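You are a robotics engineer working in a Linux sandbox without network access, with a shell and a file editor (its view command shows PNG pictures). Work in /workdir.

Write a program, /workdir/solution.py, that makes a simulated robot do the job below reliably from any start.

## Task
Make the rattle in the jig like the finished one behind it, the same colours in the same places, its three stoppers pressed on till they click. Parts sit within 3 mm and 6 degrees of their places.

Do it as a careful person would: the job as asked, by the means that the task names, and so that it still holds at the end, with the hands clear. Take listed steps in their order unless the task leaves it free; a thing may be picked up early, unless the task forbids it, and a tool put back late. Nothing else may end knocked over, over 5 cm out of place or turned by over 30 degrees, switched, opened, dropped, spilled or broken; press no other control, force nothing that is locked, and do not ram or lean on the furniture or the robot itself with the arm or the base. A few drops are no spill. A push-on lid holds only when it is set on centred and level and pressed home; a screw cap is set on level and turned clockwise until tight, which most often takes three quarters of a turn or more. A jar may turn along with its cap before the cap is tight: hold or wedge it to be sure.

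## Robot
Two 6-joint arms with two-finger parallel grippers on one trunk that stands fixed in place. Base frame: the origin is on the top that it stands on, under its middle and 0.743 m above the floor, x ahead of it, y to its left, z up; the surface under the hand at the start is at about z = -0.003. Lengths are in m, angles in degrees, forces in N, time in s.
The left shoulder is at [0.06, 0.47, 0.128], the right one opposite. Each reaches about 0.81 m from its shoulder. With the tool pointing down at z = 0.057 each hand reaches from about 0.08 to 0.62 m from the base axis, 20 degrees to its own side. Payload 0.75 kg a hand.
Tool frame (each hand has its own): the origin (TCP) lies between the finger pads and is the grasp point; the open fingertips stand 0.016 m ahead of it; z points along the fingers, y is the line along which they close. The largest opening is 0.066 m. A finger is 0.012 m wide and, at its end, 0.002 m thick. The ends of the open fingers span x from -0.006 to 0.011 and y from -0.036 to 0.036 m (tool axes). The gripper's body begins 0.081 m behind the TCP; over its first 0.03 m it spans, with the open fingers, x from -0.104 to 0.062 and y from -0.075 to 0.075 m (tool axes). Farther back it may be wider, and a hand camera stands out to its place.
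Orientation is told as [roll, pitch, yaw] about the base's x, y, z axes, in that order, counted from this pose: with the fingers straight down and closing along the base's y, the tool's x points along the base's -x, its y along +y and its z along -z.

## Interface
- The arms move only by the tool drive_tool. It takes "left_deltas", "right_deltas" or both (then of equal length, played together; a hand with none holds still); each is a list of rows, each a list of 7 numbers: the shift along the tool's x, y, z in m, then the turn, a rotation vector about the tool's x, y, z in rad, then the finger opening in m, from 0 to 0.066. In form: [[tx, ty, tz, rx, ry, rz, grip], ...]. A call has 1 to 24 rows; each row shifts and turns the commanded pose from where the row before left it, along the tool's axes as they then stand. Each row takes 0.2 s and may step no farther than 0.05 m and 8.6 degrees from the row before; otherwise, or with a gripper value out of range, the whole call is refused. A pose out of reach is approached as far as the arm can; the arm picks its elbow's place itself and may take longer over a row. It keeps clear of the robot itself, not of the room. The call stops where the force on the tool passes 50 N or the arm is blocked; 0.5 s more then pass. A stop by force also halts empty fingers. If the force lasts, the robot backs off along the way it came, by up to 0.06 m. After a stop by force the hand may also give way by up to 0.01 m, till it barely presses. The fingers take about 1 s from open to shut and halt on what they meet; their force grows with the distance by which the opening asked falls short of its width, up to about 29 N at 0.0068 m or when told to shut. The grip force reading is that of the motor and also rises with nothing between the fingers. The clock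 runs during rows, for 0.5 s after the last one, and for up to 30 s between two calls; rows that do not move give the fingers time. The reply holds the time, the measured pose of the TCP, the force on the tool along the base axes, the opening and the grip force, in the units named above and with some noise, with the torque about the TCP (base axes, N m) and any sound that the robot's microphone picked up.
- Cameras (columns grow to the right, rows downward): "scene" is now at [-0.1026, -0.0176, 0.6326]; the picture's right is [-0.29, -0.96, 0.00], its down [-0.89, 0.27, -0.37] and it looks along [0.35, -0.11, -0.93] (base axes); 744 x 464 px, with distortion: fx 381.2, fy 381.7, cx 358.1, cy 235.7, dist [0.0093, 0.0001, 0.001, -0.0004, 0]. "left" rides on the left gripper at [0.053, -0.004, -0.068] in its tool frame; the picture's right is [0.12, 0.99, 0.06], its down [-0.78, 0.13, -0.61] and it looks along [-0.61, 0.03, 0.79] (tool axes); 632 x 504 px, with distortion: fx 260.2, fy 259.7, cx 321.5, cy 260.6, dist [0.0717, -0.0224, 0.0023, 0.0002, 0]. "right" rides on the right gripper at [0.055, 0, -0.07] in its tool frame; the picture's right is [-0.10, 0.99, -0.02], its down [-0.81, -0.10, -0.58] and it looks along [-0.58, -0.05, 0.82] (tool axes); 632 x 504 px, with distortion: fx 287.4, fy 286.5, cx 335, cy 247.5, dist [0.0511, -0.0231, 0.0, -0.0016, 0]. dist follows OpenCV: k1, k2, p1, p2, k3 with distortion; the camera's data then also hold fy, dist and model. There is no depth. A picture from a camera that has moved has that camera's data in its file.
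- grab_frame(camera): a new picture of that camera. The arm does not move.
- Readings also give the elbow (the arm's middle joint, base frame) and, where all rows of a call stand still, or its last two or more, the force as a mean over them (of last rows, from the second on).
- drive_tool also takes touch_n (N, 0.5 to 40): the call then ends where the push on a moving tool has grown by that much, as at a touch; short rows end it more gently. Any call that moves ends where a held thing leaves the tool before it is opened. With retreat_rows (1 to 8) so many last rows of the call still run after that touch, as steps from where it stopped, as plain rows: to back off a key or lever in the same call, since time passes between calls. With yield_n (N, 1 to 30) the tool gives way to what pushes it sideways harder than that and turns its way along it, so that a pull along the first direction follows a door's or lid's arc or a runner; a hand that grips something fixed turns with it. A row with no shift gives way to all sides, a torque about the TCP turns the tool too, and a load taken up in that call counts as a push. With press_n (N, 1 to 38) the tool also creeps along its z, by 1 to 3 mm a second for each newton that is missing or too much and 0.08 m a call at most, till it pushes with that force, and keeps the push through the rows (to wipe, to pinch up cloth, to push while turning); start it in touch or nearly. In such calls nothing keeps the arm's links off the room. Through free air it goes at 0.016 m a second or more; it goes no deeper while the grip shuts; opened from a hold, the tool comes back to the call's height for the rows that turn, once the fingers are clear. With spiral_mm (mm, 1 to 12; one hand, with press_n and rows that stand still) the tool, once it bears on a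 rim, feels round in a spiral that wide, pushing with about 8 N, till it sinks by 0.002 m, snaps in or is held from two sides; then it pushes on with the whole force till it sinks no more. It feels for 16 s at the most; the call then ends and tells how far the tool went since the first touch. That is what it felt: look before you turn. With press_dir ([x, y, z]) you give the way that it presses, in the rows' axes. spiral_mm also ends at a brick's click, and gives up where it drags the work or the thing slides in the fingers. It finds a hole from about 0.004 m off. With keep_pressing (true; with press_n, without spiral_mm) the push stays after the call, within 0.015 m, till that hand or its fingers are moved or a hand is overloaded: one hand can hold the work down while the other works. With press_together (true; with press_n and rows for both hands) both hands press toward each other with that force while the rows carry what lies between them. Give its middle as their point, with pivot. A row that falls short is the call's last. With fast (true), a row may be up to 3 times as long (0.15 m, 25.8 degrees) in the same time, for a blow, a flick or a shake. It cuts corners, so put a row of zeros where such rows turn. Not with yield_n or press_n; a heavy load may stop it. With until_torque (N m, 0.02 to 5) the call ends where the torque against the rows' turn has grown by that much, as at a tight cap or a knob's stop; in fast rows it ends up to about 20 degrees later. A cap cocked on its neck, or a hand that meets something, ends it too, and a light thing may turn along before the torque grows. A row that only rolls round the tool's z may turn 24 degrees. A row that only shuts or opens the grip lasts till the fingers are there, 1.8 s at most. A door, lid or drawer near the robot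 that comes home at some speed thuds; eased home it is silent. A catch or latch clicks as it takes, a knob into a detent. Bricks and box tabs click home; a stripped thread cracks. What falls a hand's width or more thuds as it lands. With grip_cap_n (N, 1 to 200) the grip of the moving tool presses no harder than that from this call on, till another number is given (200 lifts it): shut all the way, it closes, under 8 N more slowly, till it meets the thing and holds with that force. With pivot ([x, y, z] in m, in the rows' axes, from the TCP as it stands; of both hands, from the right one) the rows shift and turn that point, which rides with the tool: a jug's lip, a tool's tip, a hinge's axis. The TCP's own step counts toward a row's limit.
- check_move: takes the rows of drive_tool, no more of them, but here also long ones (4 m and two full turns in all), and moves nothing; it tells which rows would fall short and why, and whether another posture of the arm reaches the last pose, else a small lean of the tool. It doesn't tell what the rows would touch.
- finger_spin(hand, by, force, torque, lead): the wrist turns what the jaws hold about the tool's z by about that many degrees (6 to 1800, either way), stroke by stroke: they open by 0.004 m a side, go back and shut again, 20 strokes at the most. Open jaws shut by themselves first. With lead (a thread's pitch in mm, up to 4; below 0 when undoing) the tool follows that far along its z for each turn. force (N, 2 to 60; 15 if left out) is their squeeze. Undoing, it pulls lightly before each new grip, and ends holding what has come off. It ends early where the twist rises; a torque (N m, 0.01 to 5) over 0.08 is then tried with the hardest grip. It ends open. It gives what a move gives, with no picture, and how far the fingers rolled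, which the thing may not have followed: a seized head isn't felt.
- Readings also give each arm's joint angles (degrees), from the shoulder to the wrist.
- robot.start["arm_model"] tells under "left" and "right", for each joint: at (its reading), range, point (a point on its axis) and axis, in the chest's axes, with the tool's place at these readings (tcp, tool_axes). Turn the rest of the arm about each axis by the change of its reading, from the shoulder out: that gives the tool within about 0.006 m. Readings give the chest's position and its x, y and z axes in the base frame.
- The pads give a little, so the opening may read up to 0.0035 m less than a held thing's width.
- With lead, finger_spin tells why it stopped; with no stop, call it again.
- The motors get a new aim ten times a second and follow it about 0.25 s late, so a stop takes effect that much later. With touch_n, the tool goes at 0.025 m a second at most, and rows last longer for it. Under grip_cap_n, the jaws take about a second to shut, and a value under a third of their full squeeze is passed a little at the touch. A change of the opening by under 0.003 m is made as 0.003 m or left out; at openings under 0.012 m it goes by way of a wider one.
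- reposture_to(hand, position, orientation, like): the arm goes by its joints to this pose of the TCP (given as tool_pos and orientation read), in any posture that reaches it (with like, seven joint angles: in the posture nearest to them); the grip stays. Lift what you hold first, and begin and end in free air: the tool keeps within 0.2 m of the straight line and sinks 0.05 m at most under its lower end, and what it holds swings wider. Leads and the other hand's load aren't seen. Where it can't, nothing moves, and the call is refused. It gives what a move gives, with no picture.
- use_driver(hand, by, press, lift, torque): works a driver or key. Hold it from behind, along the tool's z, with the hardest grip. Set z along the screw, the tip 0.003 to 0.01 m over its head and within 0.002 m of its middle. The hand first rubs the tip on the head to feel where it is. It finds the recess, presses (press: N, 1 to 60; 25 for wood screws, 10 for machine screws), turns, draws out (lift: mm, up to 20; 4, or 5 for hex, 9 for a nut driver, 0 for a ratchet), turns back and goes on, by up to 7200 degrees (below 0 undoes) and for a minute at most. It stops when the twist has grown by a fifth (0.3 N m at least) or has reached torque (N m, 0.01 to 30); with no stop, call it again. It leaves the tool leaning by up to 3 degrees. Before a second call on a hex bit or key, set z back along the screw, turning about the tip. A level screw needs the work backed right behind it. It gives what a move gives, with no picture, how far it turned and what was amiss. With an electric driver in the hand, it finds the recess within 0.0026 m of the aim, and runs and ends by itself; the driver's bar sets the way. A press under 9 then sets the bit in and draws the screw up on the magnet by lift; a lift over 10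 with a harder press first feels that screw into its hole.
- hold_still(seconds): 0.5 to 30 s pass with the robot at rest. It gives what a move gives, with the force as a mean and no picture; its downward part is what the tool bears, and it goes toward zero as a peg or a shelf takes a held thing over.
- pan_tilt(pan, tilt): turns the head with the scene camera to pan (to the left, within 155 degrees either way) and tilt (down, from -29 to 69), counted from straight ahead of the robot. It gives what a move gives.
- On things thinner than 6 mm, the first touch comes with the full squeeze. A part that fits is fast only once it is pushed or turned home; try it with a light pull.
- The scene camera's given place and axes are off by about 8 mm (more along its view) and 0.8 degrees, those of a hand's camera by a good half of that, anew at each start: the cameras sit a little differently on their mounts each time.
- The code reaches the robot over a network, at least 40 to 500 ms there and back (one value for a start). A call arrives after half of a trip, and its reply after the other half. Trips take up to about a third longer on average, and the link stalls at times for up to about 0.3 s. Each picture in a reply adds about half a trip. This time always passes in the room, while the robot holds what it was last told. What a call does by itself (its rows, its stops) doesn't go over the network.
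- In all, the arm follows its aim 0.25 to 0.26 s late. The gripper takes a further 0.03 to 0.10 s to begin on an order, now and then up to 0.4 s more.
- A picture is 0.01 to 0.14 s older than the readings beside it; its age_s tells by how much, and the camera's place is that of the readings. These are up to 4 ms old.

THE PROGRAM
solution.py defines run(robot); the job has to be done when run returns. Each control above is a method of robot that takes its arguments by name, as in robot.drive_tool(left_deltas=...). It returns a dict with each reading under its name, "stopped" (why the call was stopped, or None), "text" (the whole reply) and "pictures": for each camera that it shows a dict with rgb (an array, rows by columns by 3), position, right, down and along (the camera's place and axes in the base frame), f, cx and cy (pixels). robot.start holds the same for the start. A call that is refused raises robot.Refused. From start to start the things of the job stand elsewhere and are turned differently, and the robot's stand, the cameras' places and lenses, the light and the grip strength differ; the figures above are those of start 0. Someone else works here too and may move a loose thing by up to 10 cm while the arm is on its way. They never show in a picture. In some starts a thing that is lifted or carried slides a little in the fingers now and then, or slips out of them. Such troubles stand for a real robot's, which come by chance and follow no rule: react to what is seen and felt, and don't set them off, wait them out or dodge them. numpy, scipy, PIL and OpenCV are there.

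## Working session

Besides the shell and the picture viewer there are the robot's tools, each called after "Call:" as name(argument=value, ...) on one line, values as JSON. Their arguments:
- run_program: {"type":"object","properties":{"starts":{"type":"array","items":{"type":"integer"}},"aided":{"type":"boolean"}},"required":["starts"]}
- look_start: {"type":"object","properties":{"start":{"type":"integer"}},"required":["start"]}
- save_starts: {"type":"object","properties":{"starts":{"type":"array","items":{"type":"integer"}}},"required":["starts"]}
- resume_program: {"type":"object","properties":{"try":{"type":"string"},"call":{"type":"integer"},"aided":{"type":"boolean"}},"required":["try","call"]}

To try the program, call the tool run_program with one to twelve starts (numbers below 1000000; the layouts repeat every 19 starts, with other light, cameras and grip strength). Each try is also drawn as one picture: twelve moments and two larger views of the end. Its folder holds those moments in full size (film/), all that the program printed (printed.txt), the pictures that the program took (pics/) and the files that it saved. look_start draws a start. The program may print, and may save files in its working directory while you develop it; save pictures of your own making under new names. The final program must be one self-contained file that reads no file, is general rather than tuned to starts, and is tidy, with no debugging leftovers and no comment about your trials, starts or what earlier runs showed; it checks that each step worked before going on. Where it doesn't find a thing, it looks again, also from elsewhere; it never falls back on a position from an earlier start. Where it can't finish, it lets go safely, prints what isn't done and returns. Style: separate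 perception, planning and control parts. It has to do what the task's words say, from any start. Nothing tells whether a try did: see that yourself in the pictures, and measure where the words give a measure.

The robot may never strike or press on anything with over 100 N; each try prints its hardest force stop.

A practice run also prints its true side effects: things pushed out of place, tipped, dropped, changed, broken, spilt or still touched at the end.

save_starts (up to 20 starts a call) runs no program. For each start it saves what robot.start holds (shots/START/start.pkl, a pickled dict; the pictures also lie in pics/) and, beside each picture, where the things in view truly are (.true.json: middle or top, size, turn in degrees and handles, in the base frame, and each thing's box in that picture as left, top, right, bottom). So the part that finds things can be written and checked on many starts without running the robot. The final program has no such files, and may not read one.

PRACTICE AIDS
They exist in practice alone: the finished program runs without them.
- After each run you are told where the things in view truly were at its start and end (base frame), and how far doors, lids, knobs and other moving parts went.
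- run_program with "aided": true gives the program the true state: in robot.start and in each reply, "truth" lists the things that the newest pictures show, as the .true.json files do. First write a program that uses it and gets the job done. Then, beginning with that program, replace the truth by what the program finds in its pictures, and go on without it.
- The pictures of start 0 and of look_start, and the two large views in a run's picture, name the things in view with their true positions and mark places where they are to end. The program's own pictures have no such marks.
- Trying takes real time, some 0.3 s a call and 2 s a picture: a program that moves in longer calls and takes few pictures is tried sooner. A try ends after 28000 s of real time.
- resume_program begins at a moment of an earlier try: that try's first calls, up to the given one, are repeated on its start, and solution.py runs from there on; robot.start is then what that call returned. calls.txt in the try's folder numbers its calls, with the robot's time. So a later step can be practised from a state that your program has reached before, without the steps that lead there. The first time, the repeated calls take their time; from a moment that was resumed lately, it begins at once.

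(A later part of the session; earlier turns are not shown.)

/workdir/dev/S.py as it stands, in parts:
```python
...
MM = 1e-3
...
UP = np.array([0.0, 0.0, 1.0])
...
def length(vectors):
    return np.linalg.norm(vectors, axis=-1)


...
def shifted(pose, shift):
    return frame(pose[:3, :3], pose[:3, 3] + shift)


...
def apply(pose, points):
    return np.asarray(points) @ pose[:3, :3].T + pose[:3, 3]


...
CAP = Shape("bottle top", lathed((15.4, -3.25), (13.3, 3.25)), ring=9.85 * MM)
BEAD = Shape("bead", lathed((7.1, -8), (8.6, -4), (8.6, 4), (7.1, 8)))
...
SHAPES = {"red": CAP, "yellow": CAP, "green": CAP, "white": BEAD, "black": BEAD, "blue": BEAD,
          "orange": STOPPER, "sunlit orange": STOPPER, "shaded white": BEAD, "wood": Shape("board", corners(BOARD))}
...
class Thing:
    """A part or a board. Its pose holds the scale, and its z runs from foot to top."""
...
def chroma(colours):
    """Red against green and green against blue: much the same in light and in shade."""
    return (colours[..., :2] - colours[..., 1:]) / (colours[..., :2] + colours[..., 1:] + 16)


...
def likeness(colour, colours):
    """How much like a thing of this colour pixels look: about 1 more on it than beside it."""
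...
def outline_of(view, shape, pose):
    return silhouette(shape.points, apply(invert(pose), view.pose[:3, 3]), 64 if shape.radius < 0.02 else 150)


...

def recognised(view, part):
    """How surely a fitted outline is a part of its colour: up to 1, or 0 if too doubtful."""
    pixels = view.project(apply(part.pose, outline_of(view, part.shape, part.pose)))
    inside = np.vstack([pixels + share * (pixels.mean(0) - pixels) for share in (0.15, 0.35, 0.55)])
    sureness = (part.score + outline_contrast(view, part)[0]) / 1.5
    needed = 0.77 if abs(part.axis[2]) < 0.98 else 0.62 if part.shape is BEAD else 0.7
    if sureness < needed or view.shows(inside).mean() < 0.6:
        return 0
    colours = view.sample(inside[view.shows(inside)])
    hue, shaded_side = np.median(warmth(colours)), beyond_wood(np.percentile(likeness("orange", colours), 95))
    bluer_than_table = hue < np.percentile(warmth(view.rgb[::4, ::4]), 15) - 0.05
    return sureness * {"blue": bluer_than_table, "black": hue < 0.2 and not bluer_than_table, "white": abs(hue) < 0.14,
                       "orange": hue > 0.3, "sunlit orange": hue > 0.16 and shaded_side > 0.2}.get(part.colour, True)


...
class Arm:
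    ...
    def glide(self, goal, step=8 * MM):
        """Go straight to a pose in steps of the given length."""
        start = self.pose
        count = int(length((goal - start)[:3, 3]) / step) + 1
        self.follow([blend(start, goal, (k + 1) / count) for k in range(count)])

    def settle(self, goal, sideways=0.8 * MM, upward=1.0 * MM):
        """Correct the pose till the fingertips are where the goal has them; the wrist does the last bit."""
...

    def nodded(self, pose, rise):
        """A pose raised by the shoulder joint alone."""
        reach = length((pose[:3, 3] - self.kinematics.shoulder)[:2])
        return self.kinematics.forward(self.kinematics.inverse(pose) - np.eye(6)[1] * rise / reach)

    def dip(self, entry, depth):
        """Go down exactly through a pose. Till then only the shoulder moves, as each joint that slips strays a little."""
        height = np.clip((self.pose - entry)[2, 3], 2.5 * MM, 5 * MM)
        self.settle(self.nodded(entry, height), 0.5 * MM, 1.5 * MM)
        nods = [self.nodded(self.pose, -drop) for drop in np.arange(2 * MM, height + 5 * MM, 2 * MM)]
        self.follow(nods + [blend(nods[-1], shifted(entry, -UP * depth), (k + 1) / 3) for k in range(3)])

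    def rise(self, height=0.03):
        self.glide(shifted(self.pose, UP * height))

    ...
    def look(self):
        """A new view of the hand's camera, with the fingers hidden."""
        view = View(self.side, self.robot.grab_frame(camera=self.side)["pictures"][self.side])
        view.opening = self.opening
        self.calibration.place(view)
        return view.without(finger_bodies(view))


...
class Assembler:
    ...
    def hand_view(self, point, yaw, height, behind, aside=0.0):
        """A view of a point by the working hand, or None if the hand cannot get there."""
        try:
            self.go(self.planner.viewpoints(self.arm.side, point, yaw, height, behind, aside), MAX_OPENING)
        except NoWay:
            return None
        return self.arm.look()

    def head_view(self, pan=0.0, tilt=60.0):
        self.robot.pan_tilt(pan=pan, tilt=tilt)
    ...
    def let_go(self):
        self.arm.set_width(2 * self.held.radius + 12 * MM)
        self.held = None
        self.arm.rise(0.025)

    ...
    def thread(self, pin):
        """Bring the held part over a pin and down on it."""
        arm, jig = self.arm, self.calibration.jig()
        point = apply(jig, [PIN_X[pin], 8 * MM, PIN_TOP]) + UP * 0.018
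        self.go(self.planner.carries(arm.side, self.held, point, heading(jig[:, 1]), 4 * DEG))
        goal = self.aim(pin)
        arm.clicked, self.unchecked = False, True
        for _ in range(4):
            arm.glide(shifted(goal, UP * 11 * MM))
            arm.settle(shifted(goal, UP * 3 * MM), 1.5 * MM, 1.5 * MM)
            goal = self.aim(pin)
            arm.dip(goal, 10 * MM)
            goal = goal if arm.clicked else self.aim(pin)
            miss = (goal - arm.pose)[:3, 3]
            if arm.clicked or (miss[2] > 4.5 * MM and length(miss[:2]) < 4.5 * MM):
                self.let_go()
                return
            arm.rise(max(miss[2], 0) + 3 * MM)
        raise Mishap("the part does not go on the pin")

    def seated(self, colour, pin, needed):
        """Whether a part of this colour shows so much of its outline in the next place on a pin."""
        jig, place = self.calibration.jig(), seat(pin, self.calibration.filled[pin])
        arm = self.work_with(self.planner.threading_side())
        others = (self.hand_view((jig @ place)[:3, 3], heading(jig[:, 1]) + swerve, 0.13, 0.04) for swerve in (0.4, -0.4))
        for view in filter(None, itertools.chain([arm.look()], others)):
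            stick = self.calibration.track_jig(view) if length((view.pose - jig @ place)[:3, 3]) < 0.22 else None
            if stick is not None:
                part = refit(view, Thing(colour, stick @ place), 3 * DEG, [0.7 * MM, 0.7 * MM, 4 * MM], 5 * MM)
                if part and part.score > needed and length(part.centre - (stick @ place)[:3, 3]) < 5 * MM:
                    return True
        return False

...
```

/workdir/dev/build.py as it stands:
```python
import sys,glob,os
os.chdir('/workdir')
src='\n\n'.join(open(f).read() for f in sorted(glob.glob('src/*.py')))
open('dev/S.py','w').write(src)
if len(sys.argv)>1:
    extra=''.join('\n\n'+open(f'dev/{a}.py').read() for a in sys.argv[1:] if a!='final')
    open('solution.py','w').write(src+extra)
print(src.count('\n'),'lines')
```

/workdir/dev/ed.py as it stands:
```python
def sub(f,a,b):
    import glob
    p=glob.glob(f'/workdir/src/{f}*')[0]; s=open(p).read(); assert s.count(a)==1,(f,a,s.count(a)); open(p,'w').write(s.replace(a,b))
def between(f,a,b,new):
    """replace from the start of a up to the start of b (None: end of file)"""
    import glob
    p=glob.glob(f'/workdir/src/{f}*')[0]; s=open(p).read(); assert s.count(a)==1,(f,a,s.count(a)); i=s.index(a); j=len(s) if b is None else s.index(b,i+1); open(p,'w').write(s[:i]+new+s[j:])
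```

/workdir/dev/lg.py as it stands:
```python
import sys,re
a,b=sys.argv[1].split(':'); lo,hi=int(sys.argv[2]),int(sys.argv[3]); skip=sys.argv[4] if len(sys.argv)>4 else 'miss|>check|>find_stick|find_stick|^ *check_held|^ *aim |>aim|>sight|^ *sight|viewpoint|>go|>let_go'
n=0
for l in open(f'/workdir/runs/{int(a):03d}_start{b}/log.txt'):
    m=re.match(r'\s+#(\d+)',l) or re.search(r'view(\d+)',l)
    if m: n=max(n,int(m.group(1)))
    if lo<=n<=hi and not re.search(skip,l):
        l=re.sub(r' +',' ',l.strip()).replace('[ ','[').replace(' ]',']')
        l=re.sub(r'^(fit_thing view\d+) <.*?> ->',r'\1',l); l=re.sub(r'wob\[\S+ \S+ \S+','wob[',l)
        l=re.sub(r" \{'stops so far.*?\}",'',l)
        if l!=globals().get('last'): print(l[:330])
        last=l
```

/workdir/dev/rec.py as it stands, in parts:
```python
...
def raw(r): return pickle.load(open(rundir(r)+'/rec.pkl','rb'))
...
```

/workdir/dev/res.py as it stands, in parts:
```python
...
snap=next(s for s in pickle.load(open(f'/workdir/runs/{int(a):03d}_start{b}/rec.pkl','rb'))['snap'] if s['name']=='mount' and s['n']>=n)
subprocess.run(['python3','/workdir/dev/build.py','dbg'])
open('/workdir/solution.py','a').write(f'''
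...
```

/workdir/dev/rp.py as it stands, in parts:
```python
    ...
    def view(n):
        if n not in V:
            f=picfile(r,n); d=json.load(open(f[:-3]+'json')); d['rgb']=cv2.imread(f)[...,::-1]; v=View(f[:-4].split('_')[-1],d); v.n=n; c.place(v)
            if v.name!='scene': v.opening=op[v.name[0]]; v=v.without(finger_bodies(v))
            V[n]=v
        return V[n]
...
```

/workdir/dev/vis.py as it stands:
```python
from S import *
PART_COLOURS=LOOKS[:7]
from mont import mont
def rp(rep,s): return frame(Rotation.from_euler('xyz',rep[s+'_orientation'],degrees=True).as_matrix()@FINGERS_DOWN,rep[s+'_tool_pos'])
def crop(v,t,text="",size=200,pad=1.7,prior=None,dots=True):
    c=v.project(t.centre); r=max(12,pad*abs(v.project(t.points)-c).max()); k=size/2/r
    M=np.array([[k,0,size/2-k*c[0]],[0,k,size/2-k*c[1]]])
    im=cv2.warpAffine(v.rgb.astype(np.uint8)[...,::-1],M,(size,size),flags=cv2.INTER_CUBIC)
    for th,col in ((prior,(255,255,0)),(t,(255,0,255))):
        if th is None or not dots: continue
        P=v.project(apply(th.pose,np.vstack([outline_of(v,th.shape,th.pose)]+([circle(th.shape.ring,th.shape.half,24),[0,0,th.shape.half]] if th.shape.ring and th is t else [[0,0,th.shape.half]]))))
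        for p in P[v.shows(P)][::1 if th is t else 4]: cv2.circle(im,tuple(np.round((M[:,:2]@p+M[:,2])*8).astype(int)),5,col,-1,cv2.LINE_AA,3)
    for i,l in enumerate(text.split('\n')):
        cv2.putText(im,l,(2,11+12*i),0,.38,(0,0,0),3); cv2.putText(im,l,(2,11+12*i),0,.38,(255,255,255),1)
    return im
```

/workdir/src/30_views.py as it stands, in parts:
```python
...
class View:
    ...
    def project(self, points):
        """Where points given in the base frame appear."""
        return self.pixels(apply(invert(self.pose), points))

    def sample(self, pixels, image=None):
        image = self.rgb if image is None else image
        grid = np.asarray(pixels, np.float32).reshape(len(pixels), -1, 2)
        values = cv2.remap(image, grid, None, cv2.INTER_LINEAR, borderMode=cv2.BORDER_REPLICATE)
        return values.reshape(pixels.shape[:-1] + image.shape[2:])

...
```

```bash
cd /workdir && python3 dev/th2.py 29; python3 dev/th2.py 20 22 25; grep -n "def thread" -A22 /tmp/src_025/60_job.py
```

```text
029_start40 stopper [ 1.1  0.3 -2.9  0.4  0.4 -1.2  3.2  1.4  9.  -2.4 -1.5 -0.2  2.8 10.2 -0.  -0.3  0.7 -0.7 -2.1]
029_start43 cap [-0.4 -0.1 -3.7  0.4  0.1  0.7  2.   1.9  8.3 -1.3 -1.4  2.   1.8 14.4  0.2 -1.   0.  -0.1  0. ]
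029_start43 bead [ 0.4  0.5 -3.   0.2 -0.  -0.1  2.   1.4 11.6 -2.8 -1.2 -1.8  2.9 10.6 -0.7 -2.  -0.4  0.1  1.3]
029_start49 stopper [ 0.5  0.6 -2.4 -0.1  0.1 -0.3  3.3  2.   9.5 -2.7 -2.4  0.4  3.1 10.5 -1.2  0.1  0.4 -0.4 -1.2]
cols: aim2(3) before(3) endmiss(3) aim3(3) heldxz ax(2) dheld(3)
cap 31 
 mean [ 0.53  0.09 -2.93 -0.04  0.08  0.08  0.29  0.42  1.31 -0.25 -0.41  8.68  3.05 10.16 -0.36 -0.55  0.01  0.02  0.21] 
 std  [0.54 0.52 0.7  0.32 0.49 0.81 0.77 0.82 1.1  0.68 0.81 1.16 1.16 2.4  2.06 2.4  0.06 0.19 0.57]
bead 16 
 mean [ 0.45  0.04 -3.03 -0.22  0.12 -0.03  0.35  0.26  0.94  0.29 -0.18  9.17  2.81 10.45  2.71  0.27  0.06  0.   -0.05] 
 std  [0.5  0.59 0.8  0.47 0.51 0.64 0.56 0.36 1.49 0.58 0.4  1.43 0.86 0.89 5.71 0.87 0.35 0.22 0.85]
stopper 5 
 mean [ 0.24  0.04 -3.74  0.05  0.06 -0.04  0.35  0.2   3.32  0.02 -0.07  6.7   2.58 10.98 -0.82 -0.12  0.04 -0.08 -0.34] 
 std  [0.54 0.3  0.74 0.35 0.24 0.51 0.87 0.56 0.54 0.52 0.19 0.51 1.13 1.17 0.57 0.28 0.14 0.15 0.52]
/020_start7 stopper [ 0.7  1.2 -3.2 -0.2 -0.2 -0.2  0.3 -0.2  7.2 -0.3  0.2  3.   3.7 10.7 -1.5 -0.   0.   0.   0.2]
022_start10 stopper [ 1.5  0.3 -4.   0.2 -0.1 -0.1 -1.3  0.8  8.   1.6 -1.1  2.   2.4 10.3 -1.7  0.9 -0.1  0.1  0.2]
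25_start106 stopper [ 0.8 -1.  -4.1  0.   0.3  0.7  3.1  5.1 11.1 -3.3 -6.3 -1.1  3.1 11.6 -1.3  0.9  0.3 -0.2 -0.4]
25_start106 stopper [ 1.  -0.1 -3.3  0.1 -0.3  0.1  5.1  2.4  8.7 -5.  -2.7  0.3  2.9 11.2 -1.8  0.   0.5 -1.2 -1.6]
25_start106 stopper [-0.4 -0.2 -3.6  0.4  0.2  0.6  5.2  0.   7.1 -4.9 -0.5  2.6  3.6 12.8 -1.7 -0.2  0.7 -0.3 -3. ]
25_start106 stopper [ 0.8  0.5 -3.1 -0.1  0.2  0.9  3.1  1.6  8.1 -2.6 -2.3  0.7  4.2 11.8 -1.   0.   0.6 -1.4 -2.3]
25_start106 stopper [ 1.   0.  -3.   0.2 -0.1 -1.2  5.2  1.4  6.3 -5.6 -2.   2.8  2.  10.9 -1.2 -0.2  0.  -1.2 -0.8]
/025_start4 stopper [-0.6  0.6 -1.9 -0.4  0.3 -1.5  0.7  1.   5.9 -0.6 -0.3  4.1  1.7 10.7 -0.3  2.7 -0.2 -0.3  0.2]
cols: aim2(3) before(3) endmiss(3) aim3(3) heldxz ax(2) dheld(3)
cap 125 
 mean [ 0.28  0.21 -2.92 -0.03 -0.03 -0.12  0.22  0.23  0.86 -0.31 -0.23  9.14  2.6   8.86 -1.21  0.22 -0.   -0.    0.05] 
 std  [0.63 0.52 0.79 0.32 0.29 0.69 0.8  0.74 1.39 0.73 0.72 1.37 1.1  1.98 1.89 1.28 0.06 0.06 0.36]
bead 63 
 mean [ 0.12 -0.12 -3.23 -0.   -0.03 -0.3   0.11  0.26  1.22  0.28 -0.03  8.91  2.82 10.71  1.87  0.13 -0.01 -0.    0.1 ] 
 std  [0.61 0.71 0.97 0.28 0.37 0.85 0.71 0.71 1.35 0.58 0.66 1.41 0.96 1.09 4.93 1.43 0.21 0.23 0.95]
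stopper 51 
 mean [ 0.21  0.12 -3.13 -0.03 -0.03 -0.17  0.01  0.29  3.13  0.06 -0.18  6.86  2.46 10.89 -0.45  0.33 -0.01 -0.06 -0.08] 
 std  [0.66 0.59 0.98 0.32 0.33 0.98 0.61 0.51 0.65 0.61 0.43 0.69 0.87 0.96 1.83 1.01 0.27 0.27 0.73]
301:    def thread(self, pin):
302-        """Bring the held part over a pin and down on it."""
303-        arm, jig = self.arm, self.calibration.jig()
304-        arm.clicked, self.unchecked = False, True
305-        point = apply(jig, [PIN_X[pin], 8 * MM, PIN_TOP]) + UP * 0.018
306-        self.go(self.planner.carries(arm.side, self.held, point, heading(jig[:, 1]), 4 * DEG))
307-        goal = self.aim(pin)
308-        for _ in range(4):
309-            arm.glide(shifted(goal, UP * 11 * MM))
310-            arm.settle(shifted(goal, UP * 3 * MM), 1.5 * MM, 1.5 * MM)
311-            goal = self.aim(pin)
312-            arm.settle(shifted(goal, UP * 3 * MM), 0.6 * MM, 2 * MM)
313-            arm.glide(shifted(goal, -UP * 10 * MM), 2 * MM)
314-            goal = goal if arm.clicked else self.aim(pin)
315-            miss = (goal - arm.pose)[:3, 3]
316-            if arm.clicked or (miss[2] > 4.5 * MM and length(miss[:2]) < 4.5 * MM):
317-                self.let_go()
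318-                return
319-            arm.rise(max(miss[2], 0) + 3 * MM)
320-        raise Mishap("the part does not go on the pin")
321-
322-    def seated(self, colour, pin, needed):
323-        """Whether a part of this colour shows so much of its outline in the next place on a pin."""
```

```bash
cd /workdir && python3 dev/lg.py 29:43 218 236 'fit_thing|learn_from' | cut -c1-230; python3 dev/lg.py 29:43 395 410 'fit_thing|learn_from' | cut -c1-230
```

```text
#218 t308 r n3 [255.5 -169.8 11.8] [0.7, 0.5, -164.3] F [-0.4, -4.2, 18.4] w23.8>29.4/5.4 {'grip_cap_n': 4}
#219 t309 r n6 [252. -172.4 38.6] [1.5, -1.0, -164.4] F [-1.7, -1.7, -9.9] w23.8>29.4/5.8
miss [-3.7 -2.6 -13.2] dq*10 [0.2 16.5 6.5 5.4 -6.5 -2.5] lag [1. -3.1 -1. 1. 1. -1.]
>check_held
held <green [1.5 -0.5 14.6] ax[0.9 -0.9 -57.3] q1.00>
check_held -> view220 0.0s
>thread 1
>go None
#221 t315 r n24 [366.9 -154.7 102.1] [-1.4, 2.2, 42.6] F [-12.8, -12.6, -3.5] w23.8>29.4/5.5
#222 t317 r n7 [400.6 -155.8 98.] [-2.2, 1.5, 0.6] F [3.3, 3.6, 5.8] w23.8>29.4/5.6
miss [-0. 0.1 3.7] dq*10 [-0.5 -2.7 -2.9 1.4 4.4 -4.2] lag [-1. 3.7 1. 1. -1. 1.]
go -> [401. -148.6 96.3]y2t[-0.9 -0.9] 0.1s
>aim 1
>check_held
held <green [1.7 -0.5 14.4] ax[0.3 -0.9 -57.3] q1.00>
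check_held -> view223 0.0s
>find_stick view223
find_stick -> [390.9 -104.9 -1.9]y-88t[0.1 -0.1] 0.1s
aim-pose [-6.7 0.2 -27.8]
aim -> [394.2 -148.3 72.3]y2t[-0.9 -0.7] 0.1s
#224 t318 r n3 [395.5 -156.3 80.7] [-2.2, 1.5, 0.3] F [3.6, 2.9, 5.7] w23.8>29.4/6.3
miss [1.7 -0.7 -0.5] dq*10 [-2. 1.8 -1.8 0.1 0.1 1.3] lag [1. 3.7 1. 1. -1. 1.]
#225 t319 r n1 [393.4 -155.1 71.7] [-2.3, 1.6, 0.6] F [4.6, 3.8, 6.0] w23.8>29.4/5.4
miss [-0.4 0.6 -1.6] dq*10 [0.9 2.1 -0.4 -0. -0.3 1.4] lag [1. 3.7 1. 0.3 -1. -1.]
#226 t320 r n1 [392.6 -157.4 69.3] [-2.5, 1.9, 0.8] F [14.7, 15.3, 0.1] w23.8>29.4/5.5
miss [-1.2 -1.7 -4.] dq*10 [-0.7 2.1 4.8 0.4 -1.8 -2.3] lag [-1. -2.7 1. 0.4 0.6 -1.]
#227 t321 r n1 [393.7 -156.3 73.3] [-2.2, 1.6, 0.8] F [-1.3, -1.2, -8.8] w23.8>29.4/5.9
miss [-0.1 -0.6 0.1] dq*10 [-0.7 -0.5 0.7 0.6 0.5 -2.4] lag [1. -3.7 -1. -1. 1. 1.]
>aim 1
>check_held
held <green [1.8 -0.5 14.4] ax[0.2 -1. -57.3] q1.00>
check_held -> view228 0.0s
>find_stick view228
find_stick -> [390.6 -105.6 -2.4]y-88t[-0. -0.1] 0.1s
aim-pose [-0.4 -0.1 -3.7]
aim -> [393.6 -148.9 71.8]y2t[-1. -0.8] 0.1s
#229 t323 r n7 [395.2 -154.4 67.8] [-2.0, 0.9, 0.8] F [6.5, 4.6, 6.0] w23.8>29.4/5.9
miss [1.9 2. 8.3] dq*10 [1.5 -4.7 -9.1 -3.4 7.3 3.] lag [1. -0.3 1. -0.8 -1. 1.]
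>aim 1
>check_held
held <green [1.8 -0.5 14.3] ax[0.2 -0.9 -57.3] q1.00>
check_held -> view230 0.0s
>find_stick view230
find_stick -> [391. -105.1 -2.1]y-88t[0.1 -0.] 0.1s
aim-pose [-1.3 -1.4 2.]
aim -> [394.2 -148.4 72.1]y2t[-0.3 -0.5] 0.1s
#231 t324 r n1 [395. -154.5 67.7] [-2.0, 1.0, 0.8] F [-2.9, -3.8, -6.7] w23.8>29.4/6.0
miss [-0.2 -0.1 -5.1] dq*10 [-0.2 3.4 4.7 0.7 -7.4 -0.4] lag [1. -3.7 -1. -0.7 1. 0.8]
#232 t325 r n2 [394.1 -155.3 78.4] [-2.1, 1.1, 0.8] F [-0.6, -2.5, -9.3] w23.8>29.4/6.0
miss [0.2 0.5 -2.4] dq*10 [-0. 3.7 -1.2 0.7 -0.4 -0.5] lag [1. -3.7 -1. -1. 1. 1.]
#233 t325 r n1 [393.5 -155.1 74.7] [-1.9, 0.9, 0.9] F [10.9, 8.7, 2.5] w23.8>29.4/5.9
miss [-0.4 0.7 1.9] dq*10 [0.6 -1.3 -1.6 0.8 2.3 -0.7] lag [1. 0.1 1. -1. -1. 1.]
#234 t326 r n1 [393.3 -155.9 73.5] [-2.0, 0.9, 0.6] F [4.5, 5.0, 4.7] w23.8>29.4/5.1
miss [-0.6 -0.1 0.7] dq*10 [0.4 -1.4 0.9 0.1 0.5 2.2] lag [-1. 3.7 1. -1. -1. 1.]
>aim 1
>check_held
held <green [1.8 -0.5 14.3] ax[0.1 -0.9 -57.3] q1.00>
check_held -> view235 0.0s
>find_stick view235
find_stick -> [390.9 -104.8 -2.3]y-88t[0. -0.1] 0.1s
aim-pose [0.4 0.3 -3.9]
aim -> [394.1 -148.1 71.9]y2t[-0.3 -0.5] 0.1s
#236 t327 r n1 [393.1 -155.9 72.8] [-2.0, 0.9, 0.6] F [-1.9, -2.2, 3.2] w23.8>29.4/5.4
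miss [-1. -0.7 -0.7] dq*10 [0.2 0.2 1.1 0.2 1.7 0.1] lag [-1. 3.7 1. -1. -1. 1.]
#395 t512 r n4 [452.9 -223.5 41.8] [-1.7, 1.1, 0.4] F [-1.8, -2.2, -8.8] w10.2>16.0/18.8
miss [-1.7 -0.8 -4.2] dq*10 [0.8 2. 5.3 -1.3 -4. 1.8] lag [1. -3.7 -1. -0.8 1. 0.6]
>check_held
held <black [3. -0. 10.8] ax[-0.5 -0.2 -57.3] q1.00>
check_held -> view396 0.0s
>thread 1
>go None
#397 t514 r n7 [403.8 -157. 98.1] [-1.6, -0.2, 0.2] F [5.7, 3.1, 5.3] w10.2>16.0/18.5
miss [2.1 -0.4 2.7] dq*10 [-1.7 -0.2 -5. -0.8 3.3 -0.6] lag [1. 3.7 1. -1. -1. 1.]
go -> [401.8 -149.3 97.6]y2t[0.5 -0.2] 0.1s
>aim 1
>check_held
held <black [3.1 0. 10.5] ax[-0.1 -0.3 -57.3] q0.93>
check_held -> view398 0.0s
>find_stick view398
find_stick -> [390.6 -105. -2.1]y-88t[-0. -0.1] 0.1s
aim-pose [-9.1 0.7 -20.8]
aim -> [394.8 -149. 79.5]y2t[0.7 -0.1] 0.1s
#399 t515 r n2 [394. -154.9 88.2] [-1.9, -0.2, 0.2] F [15.6, 14.0, 0.8] w10.2>16.0/18.2
miss [-0.8 1.4 -0.2] dq*10 [2.8 2.4 -3.4 -2.1 3.3 3.6] lag [1. -3.7 1. -1. -1. 1.]
#400 t516 r n1 [394.2 -156.4 81.9] [-1.4, -0.3, 0.2] F [3.9, 4.3, 5.3] w10.2>16.0/18.8
miss [-0.5 -0.1 1.5] dq*10 [0. -3. 1.8 0.9 -0.8 0.2] lag [-1. 3.5 1. 1. -1. -1.]
#401 t516 r n1 [394.4 -157.2 80.5] [-1.5, -0.2, 0.2] F [-13.4, -11.9, -2.8] w10.2>16.0/18.3
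miss [-0.3 -0.9 0.1] dq*10 [-0.9 -2. 2.9 0.8 -1.6 -0.7] lag [-1. 3.7 -1. -1. 1. -1.]
>aim 1
>check_held
held <black [2.9 0.2 10.6] ax[-0.7 -2. -57.3] q0.80>
check_held -> view402 0.1s
>find_stick view402
find_stick -> [390.9 -104.9 -2.1]y-88t[-0. -0.1] 0.1s
aim-pose [0.4 0.5 -3.]
aim -> [394.8 -149.3 79.7]y1t[0.7 -0.1] 0.2s
#403 t517 r n1 [395.2 -156.4 80.4] [-1.5, -0.3, 0.2] F [-10.3, -9.6, 0.3] w10.2>16.0/18.1
miss [0.2 0. -0.1] dq*10 [0.3 1.7 -2.5 -1.1 2.9 0.7] lag [-1. 3.7 -1. 1. -1. -1.]
#404 t519 r n7 [396.6 -155.2 79.] [-0.4, -1.4, 0.3] F [10.0, 9.4, 12.7] w10.2>16.0/18.3
miss [1.9 1.5 11.6] dq*10 [-0.2 -13.7 -1.1 -0.4 -1.5 -0.9] lag [-1. -2. 1. 1. -1. -1.]
>aim 1
>check_held
held <black [2.5 -0.1 10.7] ax[0.6 -0.1 -57.3] q0.87>
check_held -> view405 0.0s
>find_stick view405
find_stick -> [390.9 -104.9 -2.5]y-88t[-0. -0.1] 0.1s
aim-pose [-2.8 -1.3 -1.8]
aim -> [393.9 -149.2 79.5]y2t[1.9 1.1] 0.2s
#406 t520 r n1 [396.6 -155.2 79.] [-0.3, -1.4, 0.3] F [0.9, 1.2, -1.2] w10.2>16.0/18.2
miss [0. -0. -3.] dq*10 [-0.3 1.4 3.7 0.8 -5.9 -0.5] lag [-1. -3.7 -1. 1. 1. -1.]
#407 t521 r n2 [393.1 -158. 78.9] [-1.2, -0.4, 0.3] F [2.5, 1.8, -6.3] w10.2>16.0/18.1
miss [-0.7 -1.5 -9.4] dq*10 [-1.2 11.1 0.9 1.2 0.8 -1.7] lag [1. -3.7 -1. -1. 1. 1.]
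#408 t522 r n1 [393.1 -156.5 78.8] [-1.0, -0.5, 0.5] F [3.6, 3.3, -5.7] w10.2>16.0/18.9
miss [-0.9 -0.1 -0.1] dq*10 [1. 0.6 -0.8 -0.9 3. -0.7] lag [1. -3.7 -1. 1. -1. -1.]
>aim 1
>check_held
held <black [2.7 -0. 10.9] ax[-2.3 -0.5 -57.3] q0.90>
check_held -> view409 0.0s
>find_stick view409
find_stick -> [390.8 -104.8 -2.5]y-88t[-0. -0.1] 0.1s
aim-pose [1.5 0.2 -1.4]
aim -> [394.7 -149. 79.6]y2t[1. 0.5] 0.1s
#410 t523 r n1 [393.5 -156.1 78.9] [-0.8, -0.7, 0.5] F [-3.3, -2.3, -7.0] w10.2>16.0/18.4
miss [-1.2 -0. 0.1] dq*10 [-0. -0.8 1.1 2.7 1. -0.9] lag [1. -3.7 -1. -1. -1. 1.]
```

```bash
cd /workdir && cat > /tmp/e1.py <<'EOF'
import sys; sys.path.insert(0,'/workdir/dev')
from ed import *
sub('60','''        arm.look()
        self.let_go()
''','''        self.let_go()
''')
sub('60','''            arm.dip(goal, 10 * MM)
''','''            arm.settle(shifted(goal, UP * 3 * MM), 0.6 * MM, 2 * MM)
            arm.glide(shifted(goal, -UP * 10 * MM), 2 * MM)
''')
between('50','    def nodded(self','    def rise(self','')
sub('34','''def recognised(view, part):
    """How surely a fitted outline is a part of its colour: up to 1, or 0 if too doubtful."""
    pixels = view.project(apply(part.pose, outline_of(view, part.shape, part.pose)))
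    inside = np.vstack([pixels + share * (pixels.mean(0) - pixels) for share in (0.15, 0.35, 0.55)])
''','''def inner_pixels(view, part):
    pixels = view.project(apply(part.pose, outline_of(view, part.shape, part.pose)))
    return np.vstack([pixels + share * (pixels.mean(0) - pixels) for share in (0.15, 0.35, 0.55)])


def mere_ring(view, bead):
    """Whether what was fitted as a bead is only the ring on a bottle top, with that top's colour inside it."""
    colours = view.sample(inner_pixels(view, bead))
    return any(np.median(likeness(colour, colours)) > 0.7 for colour, shape in SHAPES.items() if shape is CAP)


def recognised(view, part):
    """How surely a fitted outline is a part of its colour: up to 1, or 0 if too doubtful."""
    inside = inner_pixels(view, part)
''')
sub('60','''                if part and part.score > needed and length(part.centre - (stick @ place)[:3, 3]) < 5 * MM:
                    return True
''','''                if (part and part.score > needed and length(part.centre - (stick @ place)[:3, 3]) < 5 * MM
                        and not (part.shape is BEAD and mere_ring(view, part))):
                    return True
''')
EOF
python3 /tmp/e1.py && python3 dev/build.py && cat dev/jb.py && cat src/30_views.py
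```

```text
1810 lines
# job(RUN,n): Assembler restored from the last snapshot before call n; pview(job,RUN,n): placed view
from rec import *
import json
def _un(x):
    if isinstance(x,tuple) and len(x)==5 and isinstance(x[0],str) and x[0]=='THING': return Thing(*x[1:])
    return type(x)(map(_un,x)) if isinstance(x,(list,tuple)) else x
def job(r,n=1e9):
    st=raw(r)['start']; sn=[s for s in raw(r)['snap'] if s['n']<=n][-1]; j=object.__new__(Assembler)
    j.calibration=Calibration({s:Kinematics(st['arm_model'][s],st['chest position']) for s in SIDES},None); j.bench=Bench(j.calibration); j.planner=Planner(j.bench)
    R=type('R',(),{'start':st}); j.arms={s:Arm(R,s,j.calibration) for s in SIDES}
    for o,d in zip([j,j.calibration,j.bench,j.arms['left'],j.arms['right']],sn['state']): o.__dict__.update({k:_un(v) for k,v in d.items()})
    j.arm=j.arms[sn['side']]; return j
def pview(j,r,n):
    f=picfile(r,n); d=json.load(open(f[:-3]+'json')); d['rgb']=cv2.imread(f)[...,::-1]; v=View(f[:-4].split('_')[-1],d); v.n=n; j.calibration.place(v)
    if v.name=='scene': return v
    v.opening=.066; return v.without(finger_bodies(v))
# ======================================================================================
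# Perception: pictures and edge fitting
# ======================================================================================


class View:
    """A picture with its lens; pose is the best known place of its camera."""

    def __init__(self, name, picture):
        self.name = name
        self.rgb = np.asarray(picture["rgb"], np.float32)
        self.focal = np.array([picture["f"], picture.get("fy", picture["f"])])
        self.centre = np.array([picture["cx"], picture["cy"]])
        self.distortion = np.array(picture.get("dist", np.zeros(5)), float)
        axes = np.transpose([picture["right"], picture["down"], picture["along"]])
        self.nominal = frame(Rotation.from_matrix(axes).as_matrix(), picture["position"])
        self.pose = self.nominal
        self.hidden = np.zeros(self.rgb.shape[:2], np.uint8)
        self.joints = self.tool = self.opening = None
        self.cache = {}

    def pixels(self, points):
        """Where points given in the camera's frame appear."""
        flat = points[..., :2] / np.maximum(points[..., 2:], 0.01)
        x, y = np.moveaxis(np.clip(flat, -2, 2), -1, 0)
        k1, k2, p1, p2, k3 = self.distortion
        r2 = np.minimum(x * x + y * y, 2.5)
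        gain = 1 + r2 * (k1 + r2 * (k2 + r2 * k3))
        skew = np.stack([2 * p1 * x * y + p2 * (r2 + 2 * x * x), 2 * p2 * x * y + p1 * (r2 + 2 * y * y)], -1)
        return (flat * gain[..., None] + skew) * self.focal + self.centre

    def project(self, points):
        """Where points given in the base frame appear."""
        return self.pixels(apply(invert(self.pose), points))

    def sample(self, pixels, image=None):
        image = self.rgb if image is None else image
        grid = np.asarray(pixels, np.float32).reshape(len(pixels), -1, 2)
        values = cv2.remap(image, grid, None, cv2.INTER_LINEAR, borderMode=cv2.BORDER_REPLICATE)
        return values.reshape(pixels.shape[:-1] + image.shape[2:])

    def shows(self, pixels):
        """Which pixels lie well inside the picture and are not hidden."""
        inside = (pixels > 4).all(-1) & (pixels < np.array(self.hidden.shape[::-1]) - 5).all(-1)
        central = length((pixels - self.centre) / self.focal) < 1.4
        return inside & central & (self.sample(pixels, self.hidden) == 0)

    def hide(self, points, margin=3):
        """Mark the picture of a convex body as of no use."""
        points = apply(invert(self.pose), points)
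        front, behind = points[points[:, 2] > 0.01][:, None], points[points[:, 2] <= 0.01]
        cut = front + (behind - front) * (front[..., 2:] - 0.01) / (front - behind)[..., 2:]
        if len(front):
            hull = cv2.convexHull(np.round(self.pixels(np.vstack([*front, *cut]))).astype(np.int32))
            cv2.fillConvexPoly(self.hidden, hull, 255)
            cv2.polylines(self.hidden, [hull], True, 255, 2 * margin + 1)

    def without(self, bodies, margin=3):
        """A copy of this view in which more convex bodies are hidden."""
        other = object.__new__(View)
        other.__dict__.update(self.__dict__, hidden=self.hidden.copy())
        for points in bodies:
            other.hide(points, margin)
        return other


def warmth(colours):
    """Positive on wood, near zero on grey, negative on the table."""
    return (colours[..., 0] - colours[..., 2]) / (colours[..., 0] + colours[..., 2] + 20)


def brightness(colours):
    return np.log(colours.mean(-1) + 12)


def glare(colours):
    """Near 1 where the sun bleaches a warm colour."""
    return (colours[..., 0] / 255) ** 4


def chroma(colours):
    """Red against green and green against blue: much the same in light and in shade."""
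    return (colours[..., :2] - colours[..., 1:]) / (colours[..., :2] + colours[..., 1:] + 16)


def silhouette(points, eye, count):
    """Evenly spread points on the outline of a convex body that is seen from the eye."""
    rays = (points - eye) @ turn_between(-UP, unit(points.mean(0) - eye))
    flat = rays[:, :2] / rays[:, 2:]
    order = cv2.convexHull(flat.astype(np.float32), returnPoints=False)[:, 0]
    order = np.r_[order, order[0]]
    way = np.r_[0, np.cumsum(length(np.diff(flat[order], axis=0)))]
    return np.stack([np.interp(np.arange(count) / count * way[-1], way, values) for values in points[order].T], 1)


def outward_normals(to_pixels, points, tangents, outward):
    """The unit normals of an outline in the picture."""
    here = to_pixels(points)
    normals = unit((to_pixels(points + 1e-4 * tangents) - here)[:, ::-1] * [-1, 1])
    return normals * np.sign(((to_pixels(points + 1e-4 * outward) - here) * normals).sum(1))[:, None]


def profiles(view, pixels, normals, reach):
    """The colours along each normal, pixel by pixel."""
    lines = pixels[:, None] + normals[:, None] * np.arange(-reach, reach + 1)[:, None]
    along = (normals[:, ::-1] * [-1, 1])[:, None]
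    return sum(view.sample(lines + side * along) for side in (-1, 0, 1)) / 3


def summit(values, peak):
    """The place of each row's peak, to a fraction of a column."""
    before, top, after = (values[np.arange(len(peak)), peak + k] for k in (-1, 0, 1))
    return peak + np.clip(0.5 * (after - before) / np.maximum(2 * top - before - after, 1e-3), -1, 1)


def find_edges(view, pixels, normals, reach, inwardness, any_step=0.0):
    """Search along each normal for the step from inside to outside: its place and its strength."""
    colours = profiles(view, pixels, normals, reach + 3)
    level, logs = (uniform_filter1d(values, 3, 1) for values in (inwardness(colours), np.log(colours + 30)))
    drop = level[:, 1:-5] - level[:, 5:-1] + any_step * length(logs[:, 2:-4] - logs[:, 4:-2])
    best = (drop * np.exp(-0.35 * np.linspace(-1, 1, 2 * reach + 1) ** 2)).argmax(1)
    rows = np.arange(len(best))
    slope = length(colours[:, 2:] - colours[:, :-2])
    peak = best + 1 + slope[rows[:, None], best[:, None] + [1, 2, 3]].argmax(1)
    return pixels + normals * (summit(slope, peak) - reach - 2)[:, None], drop[rows, best]


def find_ridges(view, pixels, normals, reach):
    """Search along each normal for a thin white line: its place and its strength."""
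    level = uniform_filter1d(profiles(view, pixels, normals, reach + 4).min(-1), 3, 1)
    ridge = level[:, 3:-3] - (level[:, :-6] + level[:, 6:]) / 2
    peak = 1 + ridge[:, 1:-1].argmax(1)
    strength = (level[:, 3:-3] + 30) / (np.maximum(level[:, :-6], level[:, 6:]) + 30) - 1
    return pixels + normals * (summit(ridge, peak) - reach - 1)[:, None], strength[np.arange(len(peak)), peak]


def solve(residuals, values, mean, covariance, tolerance, rounds=3):
    """Robust least squares with a Gaussian prior: the best values and their covariance."""
    prior = invert(covariance)
    for _ in range(rounds):
        errors = residuals(values)
        slopes = np.stack([residuals(values + step) - errors for step in 1e-6 * np.eye(len(values))], 1) / 1e-6
        change = np.zeros(len(values))
        for _ in range(4):
            weighted = slopes.T / (1 + ((errors + slopes @ change) / tolerance) ** 2)
            information = weighted @ slopes + prior
            change = -np.linalg.solve(information, weighted @ errors + prior @ (values - mean))
        values = values + change
    return values, invert(information)


@dataclass
class Fit:
    values: np.ndarray
    covariance: np.ndarray
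    matched: int = 0
    tried: int = 1

    @property
    def quality(self):
        return self.matched / self.tried


def fit_outline(measure, values, mean, covariance, reaches):
    """Fit a model to edges that are sought ever closer to it.

    measure(values, reach) gives the number of edge points sought and a function that tells, for
    any values, by how many pixels the model misses those that were found.
    """
    fit = Fit(values, covariance)
    for reach in reaches:
        tried, residuals = measure(fit.values, reach)
        if tried < 8:
            return Fit(values, covariance)
        best, spread = solve(residuals, fit.values, mean, covariance, max(0.6, reach / 4), rounds=2)
        fit = Fit(best, spread, int((abs(residuals(best)) < 1.0).sum()), tried)
    return fit
```

```bash
cd /workdir/dev && cat rec.py && cat > t40.py <<'EOF'
from rec import *
import glob
for d in sorted(glob.glob('/workdir/runs/02[0259]_start*')):
    r=f"{int(d.split('/')[-1][:3])}:{d.split('start')[-1]}"
    try: R=raw(r)
    except Exception as e: continue
    out=[]
    for e in R['rec']:
        if e['name']=='fit_thing' and 'seated' in e['ctx'] and e['out'][2]>0.5 and e['out'][0] in('white','black','blue','shaded white','yellow','red','green'):
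            v=view(r,e['args'][0]); t=Thing(*e['out']); c=v.sample(inner_pixels(v,t))
            m=max(np.median(likeness(k,c)) for k in('red','green','yellow'))
            if t.shape is BEAD or m<1: out.append(f"{t.colour[:3]}{m:.2f}")
    print(r,*out)
EOF
python3 t40.py
```

```text
from vis import *
import pickle,glob
def rundir(r):
    a,b=r.split(':'); return f'/workdir/runs/{int(a):03d}_start{b}'
_c={}
import functools
@functools.cache
def picmap(r):
    calls=[int(l.split()[0]) for l in open(rundir(r)+'/calls.txt') if 'grab_frame' in l]
    files=sorted((f for f in glob.glob(rundir(r)+'/pics/*.png') if '/000_' not in f),key=lambda f:int(f.split('/')[-1].split('_')[0]))
    calls=calls[-len(files):]
    return dict(zip(calls,files))
def picfile(r,n): return picmap(r)[n]
def mkview(r,d):
    v=object.__new__(View); v.__dict__.update(d); v.hidden=cv2.imdecode(d['hidden'],0); f=picfile(r,d['n'])
    if f not in _c:
        if len(_c)>20: _c.clear()
        _c[f]=(cv2.imread(f)[...,::-1].astype(np.float32),{})
    v.rgb,v.cache=_c[f]; return v
def full(r,x):
    if isinstance(x,dict) and 'focal' in x: return mkview(r,x)
    if isinstance(x,tuple) and len(x) in (3,4) and isinstance(x[0],str): return Thing(*x)
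    return x
@functools.cache
def raw(r): return pickle.load(open(rundir(r)+'/rec.pkl','rb'))
def recs(r,names=None,lo=0,hi=1e9):
    for e in raw(r)['rec']:
        if (names is None or e['name'] in names) and lo<=e['args'][0]['n']<=hi:
            yield dict(e,args=[full(r,x) for x in e['args']],out=full(r,e['out']))
def mkcal(r,pre):
    st=raw(r)['start']; c=object.__new__(Calibration); c.__dict__.update(pre); c.kinematics={s:Kinematics(st['arm_model'][s],st['chest position']) for s in SIDES}; return cTraceback (most recent call last):
  File "/workdir/dev/t40.py", line 10, in <module>
    v=view(r,e['args'][0]); t=Thing(*e['out']); c=v.sample(inner_pixels(v,t))
      ^^^^
NameError: name 'view' is not defined. Did you mean: 'View'?
```

```bash
cd /workdir/dev && sed -i 's/v=view(r/v=mkview(r/' t40.py && python3 t40.py
```

```text
20:0 whi0.23 bla0.16 blu0.00
20:13 gre0.93 whi0.59 bla0.06 blu0.00 gre0.93
20:16 whi0.60 bla0.16 blu0.00
20:4 red0.67 gre0.79
20:5 gre0.99 whi0.56 bla0.02 blu0.00
20:7 red0.95 whi0.68 bla0.25 blu0.00
22:10 whi0.56 bla0.07 blu0.00
22:14 gre0.91 yel0.54 whi0.00 bla0.00 bla0.00 blu0.00 yel0.54
22:15 gre0.89 whi0.59 bla0.00 blu0.00 gre0.91
22:17 red0.99 gre0.80 whi0.58 whi0.58 bla0.08 bla0.08 bla0.06 bla0.06 blu0.00 gre0.83
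22:18 whi0.50 bla0.13 blu0.00
22:19 gre0.68 yel0.77 whi0.19 bla0.00 blu0.00 yel0.73 gre0.71
22:2 whi0.57 bla0.07 bla0.07 blu0.00 yel0.93
22:4 red0.65 gre0.83 yel0.85 yel0.85 whi0.38 bla0.14 blu0.00 blu0.00 yel0.78 yel0.78 red0.66 gre0.82
25:105 yel0.83 whi0.34 bla0.02 blu0.00 yel0.14 yel0.01 yel0.84
25:106 yel0.87 whi0.17 bla0.07 blu0.00 yel0.85 gre0.97
25:114 red0.90 gre0.84 whi0.56 bla0.06 blu0.00 red0.91 gre0.85
25:118 gre0.93 whi0.47 bla0.05 blu0.00 gre0.97
25:120 gre0.83 yel0.67 whi0.02 whi0.02 bla0.02 blu0.00 yel0.72 gre0.87
25:31 whi0.45 whi0.45 bla0.15 bla0.15 blu0.00
25:36 whi0.27 bla0.08 bla0.08 blu0.00 blu0.00
25:4 red0.66 gre0.80 yel0.85 yel0.85 whi0.45 whi0.45 bla0.14 bla0.14 blu0.00 blu0.00 yel0.78 yel0.78 red0.70 gre0.84
29:38 red0.64 gre0.64 whi0.20 bla0.14 blu1.39 blu1.39 blu1.41 blu1.41
29:40 whi0.34 bla1.26 bla1.32 bla1.32 bla1.32 bla0.14 blu0.00
29:41 gre0.82 whi0.51 bla0.05 bla0.05 blu1.26 blu1.19 blu1.19 blu1.12
29:43 yel0.70 whi0.53 whi0.53 bla1.16 bla1.21 bla1.22 bla1.25 bla0.00 bla0.00 blu0.00 yel0.83 red0.00 red0.00
29:45 red0.69 gre0.70 yel0.92 whi0.20 bla0.10 blu1.07 blu1.08 blu1.09
29:46 gre0.87 whi0.58 bla0.98 bla1.03 blu0.00 yel0.98 red0.95 red0.93 red0.99
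29:49 gre0.79 yel0.59 whi0.07 whi0.07 bla0.04 bla0.04 blu0.70 blu0.73 blu0.00 yel0.61 gre0.77
29:51
```

```bash
cd /workdir/dev && sed -i 's/            m=max(np.median.*/            m=np.median(length(chroma(c))-likeness("blue",c))/; s/or m<1:/or m<0.3:/' t40.py && python3 t40.py
```

```text
20:0 whi0.04 bla0.03 blu-0.27
20:13 whi0.00 bla0.04 blu-0.31
20:16 whi0.01 bla0.03 blu-0.25
20:4 red0.30
20:5 whi0.01 bla0.04 blu-0.28
20:7 whi0.05 bla0.05 blu-0.16
22:10 whi0.01 bla0.03 blu-0.21
22:14 whi0.04 bla0.07 bla0.07 blu-0.28
22:15 whi0.00 bla0.05 blu-0.28
22:17 whi0.00 whi0.00 bla0.04 bla0.04 bla0.05 bla0.05 blu-0.32
22:18 whi0.02 bla0.03 blu-0.25
22:19 gre0.30 whi0.04 bla0.06 blu-0.31
22:2 whi0.00 bla0.04 bla0.04 blu-0.32
22:4 red0.29 yel0.22 yel0.22 whi0.01 bla0.03 blu-0.15 blu-0.15 yel0.10 yel0.10 red0.29
25:105 whi0.04 bla0.05 blu-0.23 yel0.11 yel0.09
25:106 whi0.05 bla0.06 blu-0.14
25:114 yel0.22 whi0.01 bla0.04 blu-0.24 yel0.24
25:118 yel0.30 whi0.00 bla0.05 blu-0.28
25:120 whi0.06 whi0.06 bla0.08 blu-0.19
25:31 whi0.04 whi0.04 bla0.04 bla0.04 blu-0.26
25:36 whi0.04 bla0.04 bla0.04 blu-0.24 blu-0.24
25:4 red0.29 yel0.22 yel0.22 whi0.01 whi0.01 bla0.03 bla0.03 blu-0.14 blu-0.15 yel0.10 yel0.10
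29:38 whi0.02 bla0.04 blu0.52 blu0.51 blu0.50 blu0.52
29:40 whi0.02 bla0.50 bla0.52 bla0.53 bla0.53 bla0.03 blu-0.24
29:41 whi0.03 bla0.05 bla0.05 blu0.46 blu0.45 blu0.47 blu0.46
29:43 whi0.03 whi0.03 bla0.43 bla0.45 bla0.45 bla0.47 bla0.05 bla0.05 blu-0.20 red0.16 red0.16
29:45 gre0.30 whi0.02 bla0.03 blu0.47 blu0.47 blu0.48
29:46 whi0.01 bla0.43 bla0.44 blu-0.32
29:49 whi0.04 whi0.04 bla0.04 bla0.04 blu0.43 blu0.45 blu-0.11
29:51
```

```bash
cd /workdir && cat > /tmp/e1.py <<'EOF'
import sys; sys.path.insert(0,'/workdir/dev')
from ed import *
sub('34','''    return any(np.median(likeness(colour, colours)) > 0.7 for colour, shape in SHAPES.items() if shape is CAP)
''','''    return np.median(length(chroma(colours)) - likeness("blue", colours)) > 0.18
''')
EOF
python3 /tmp/e1.py && python3 dev/build.py dbg faults && cp -r src /tmp/src_030
```

```text
1810 lines
```

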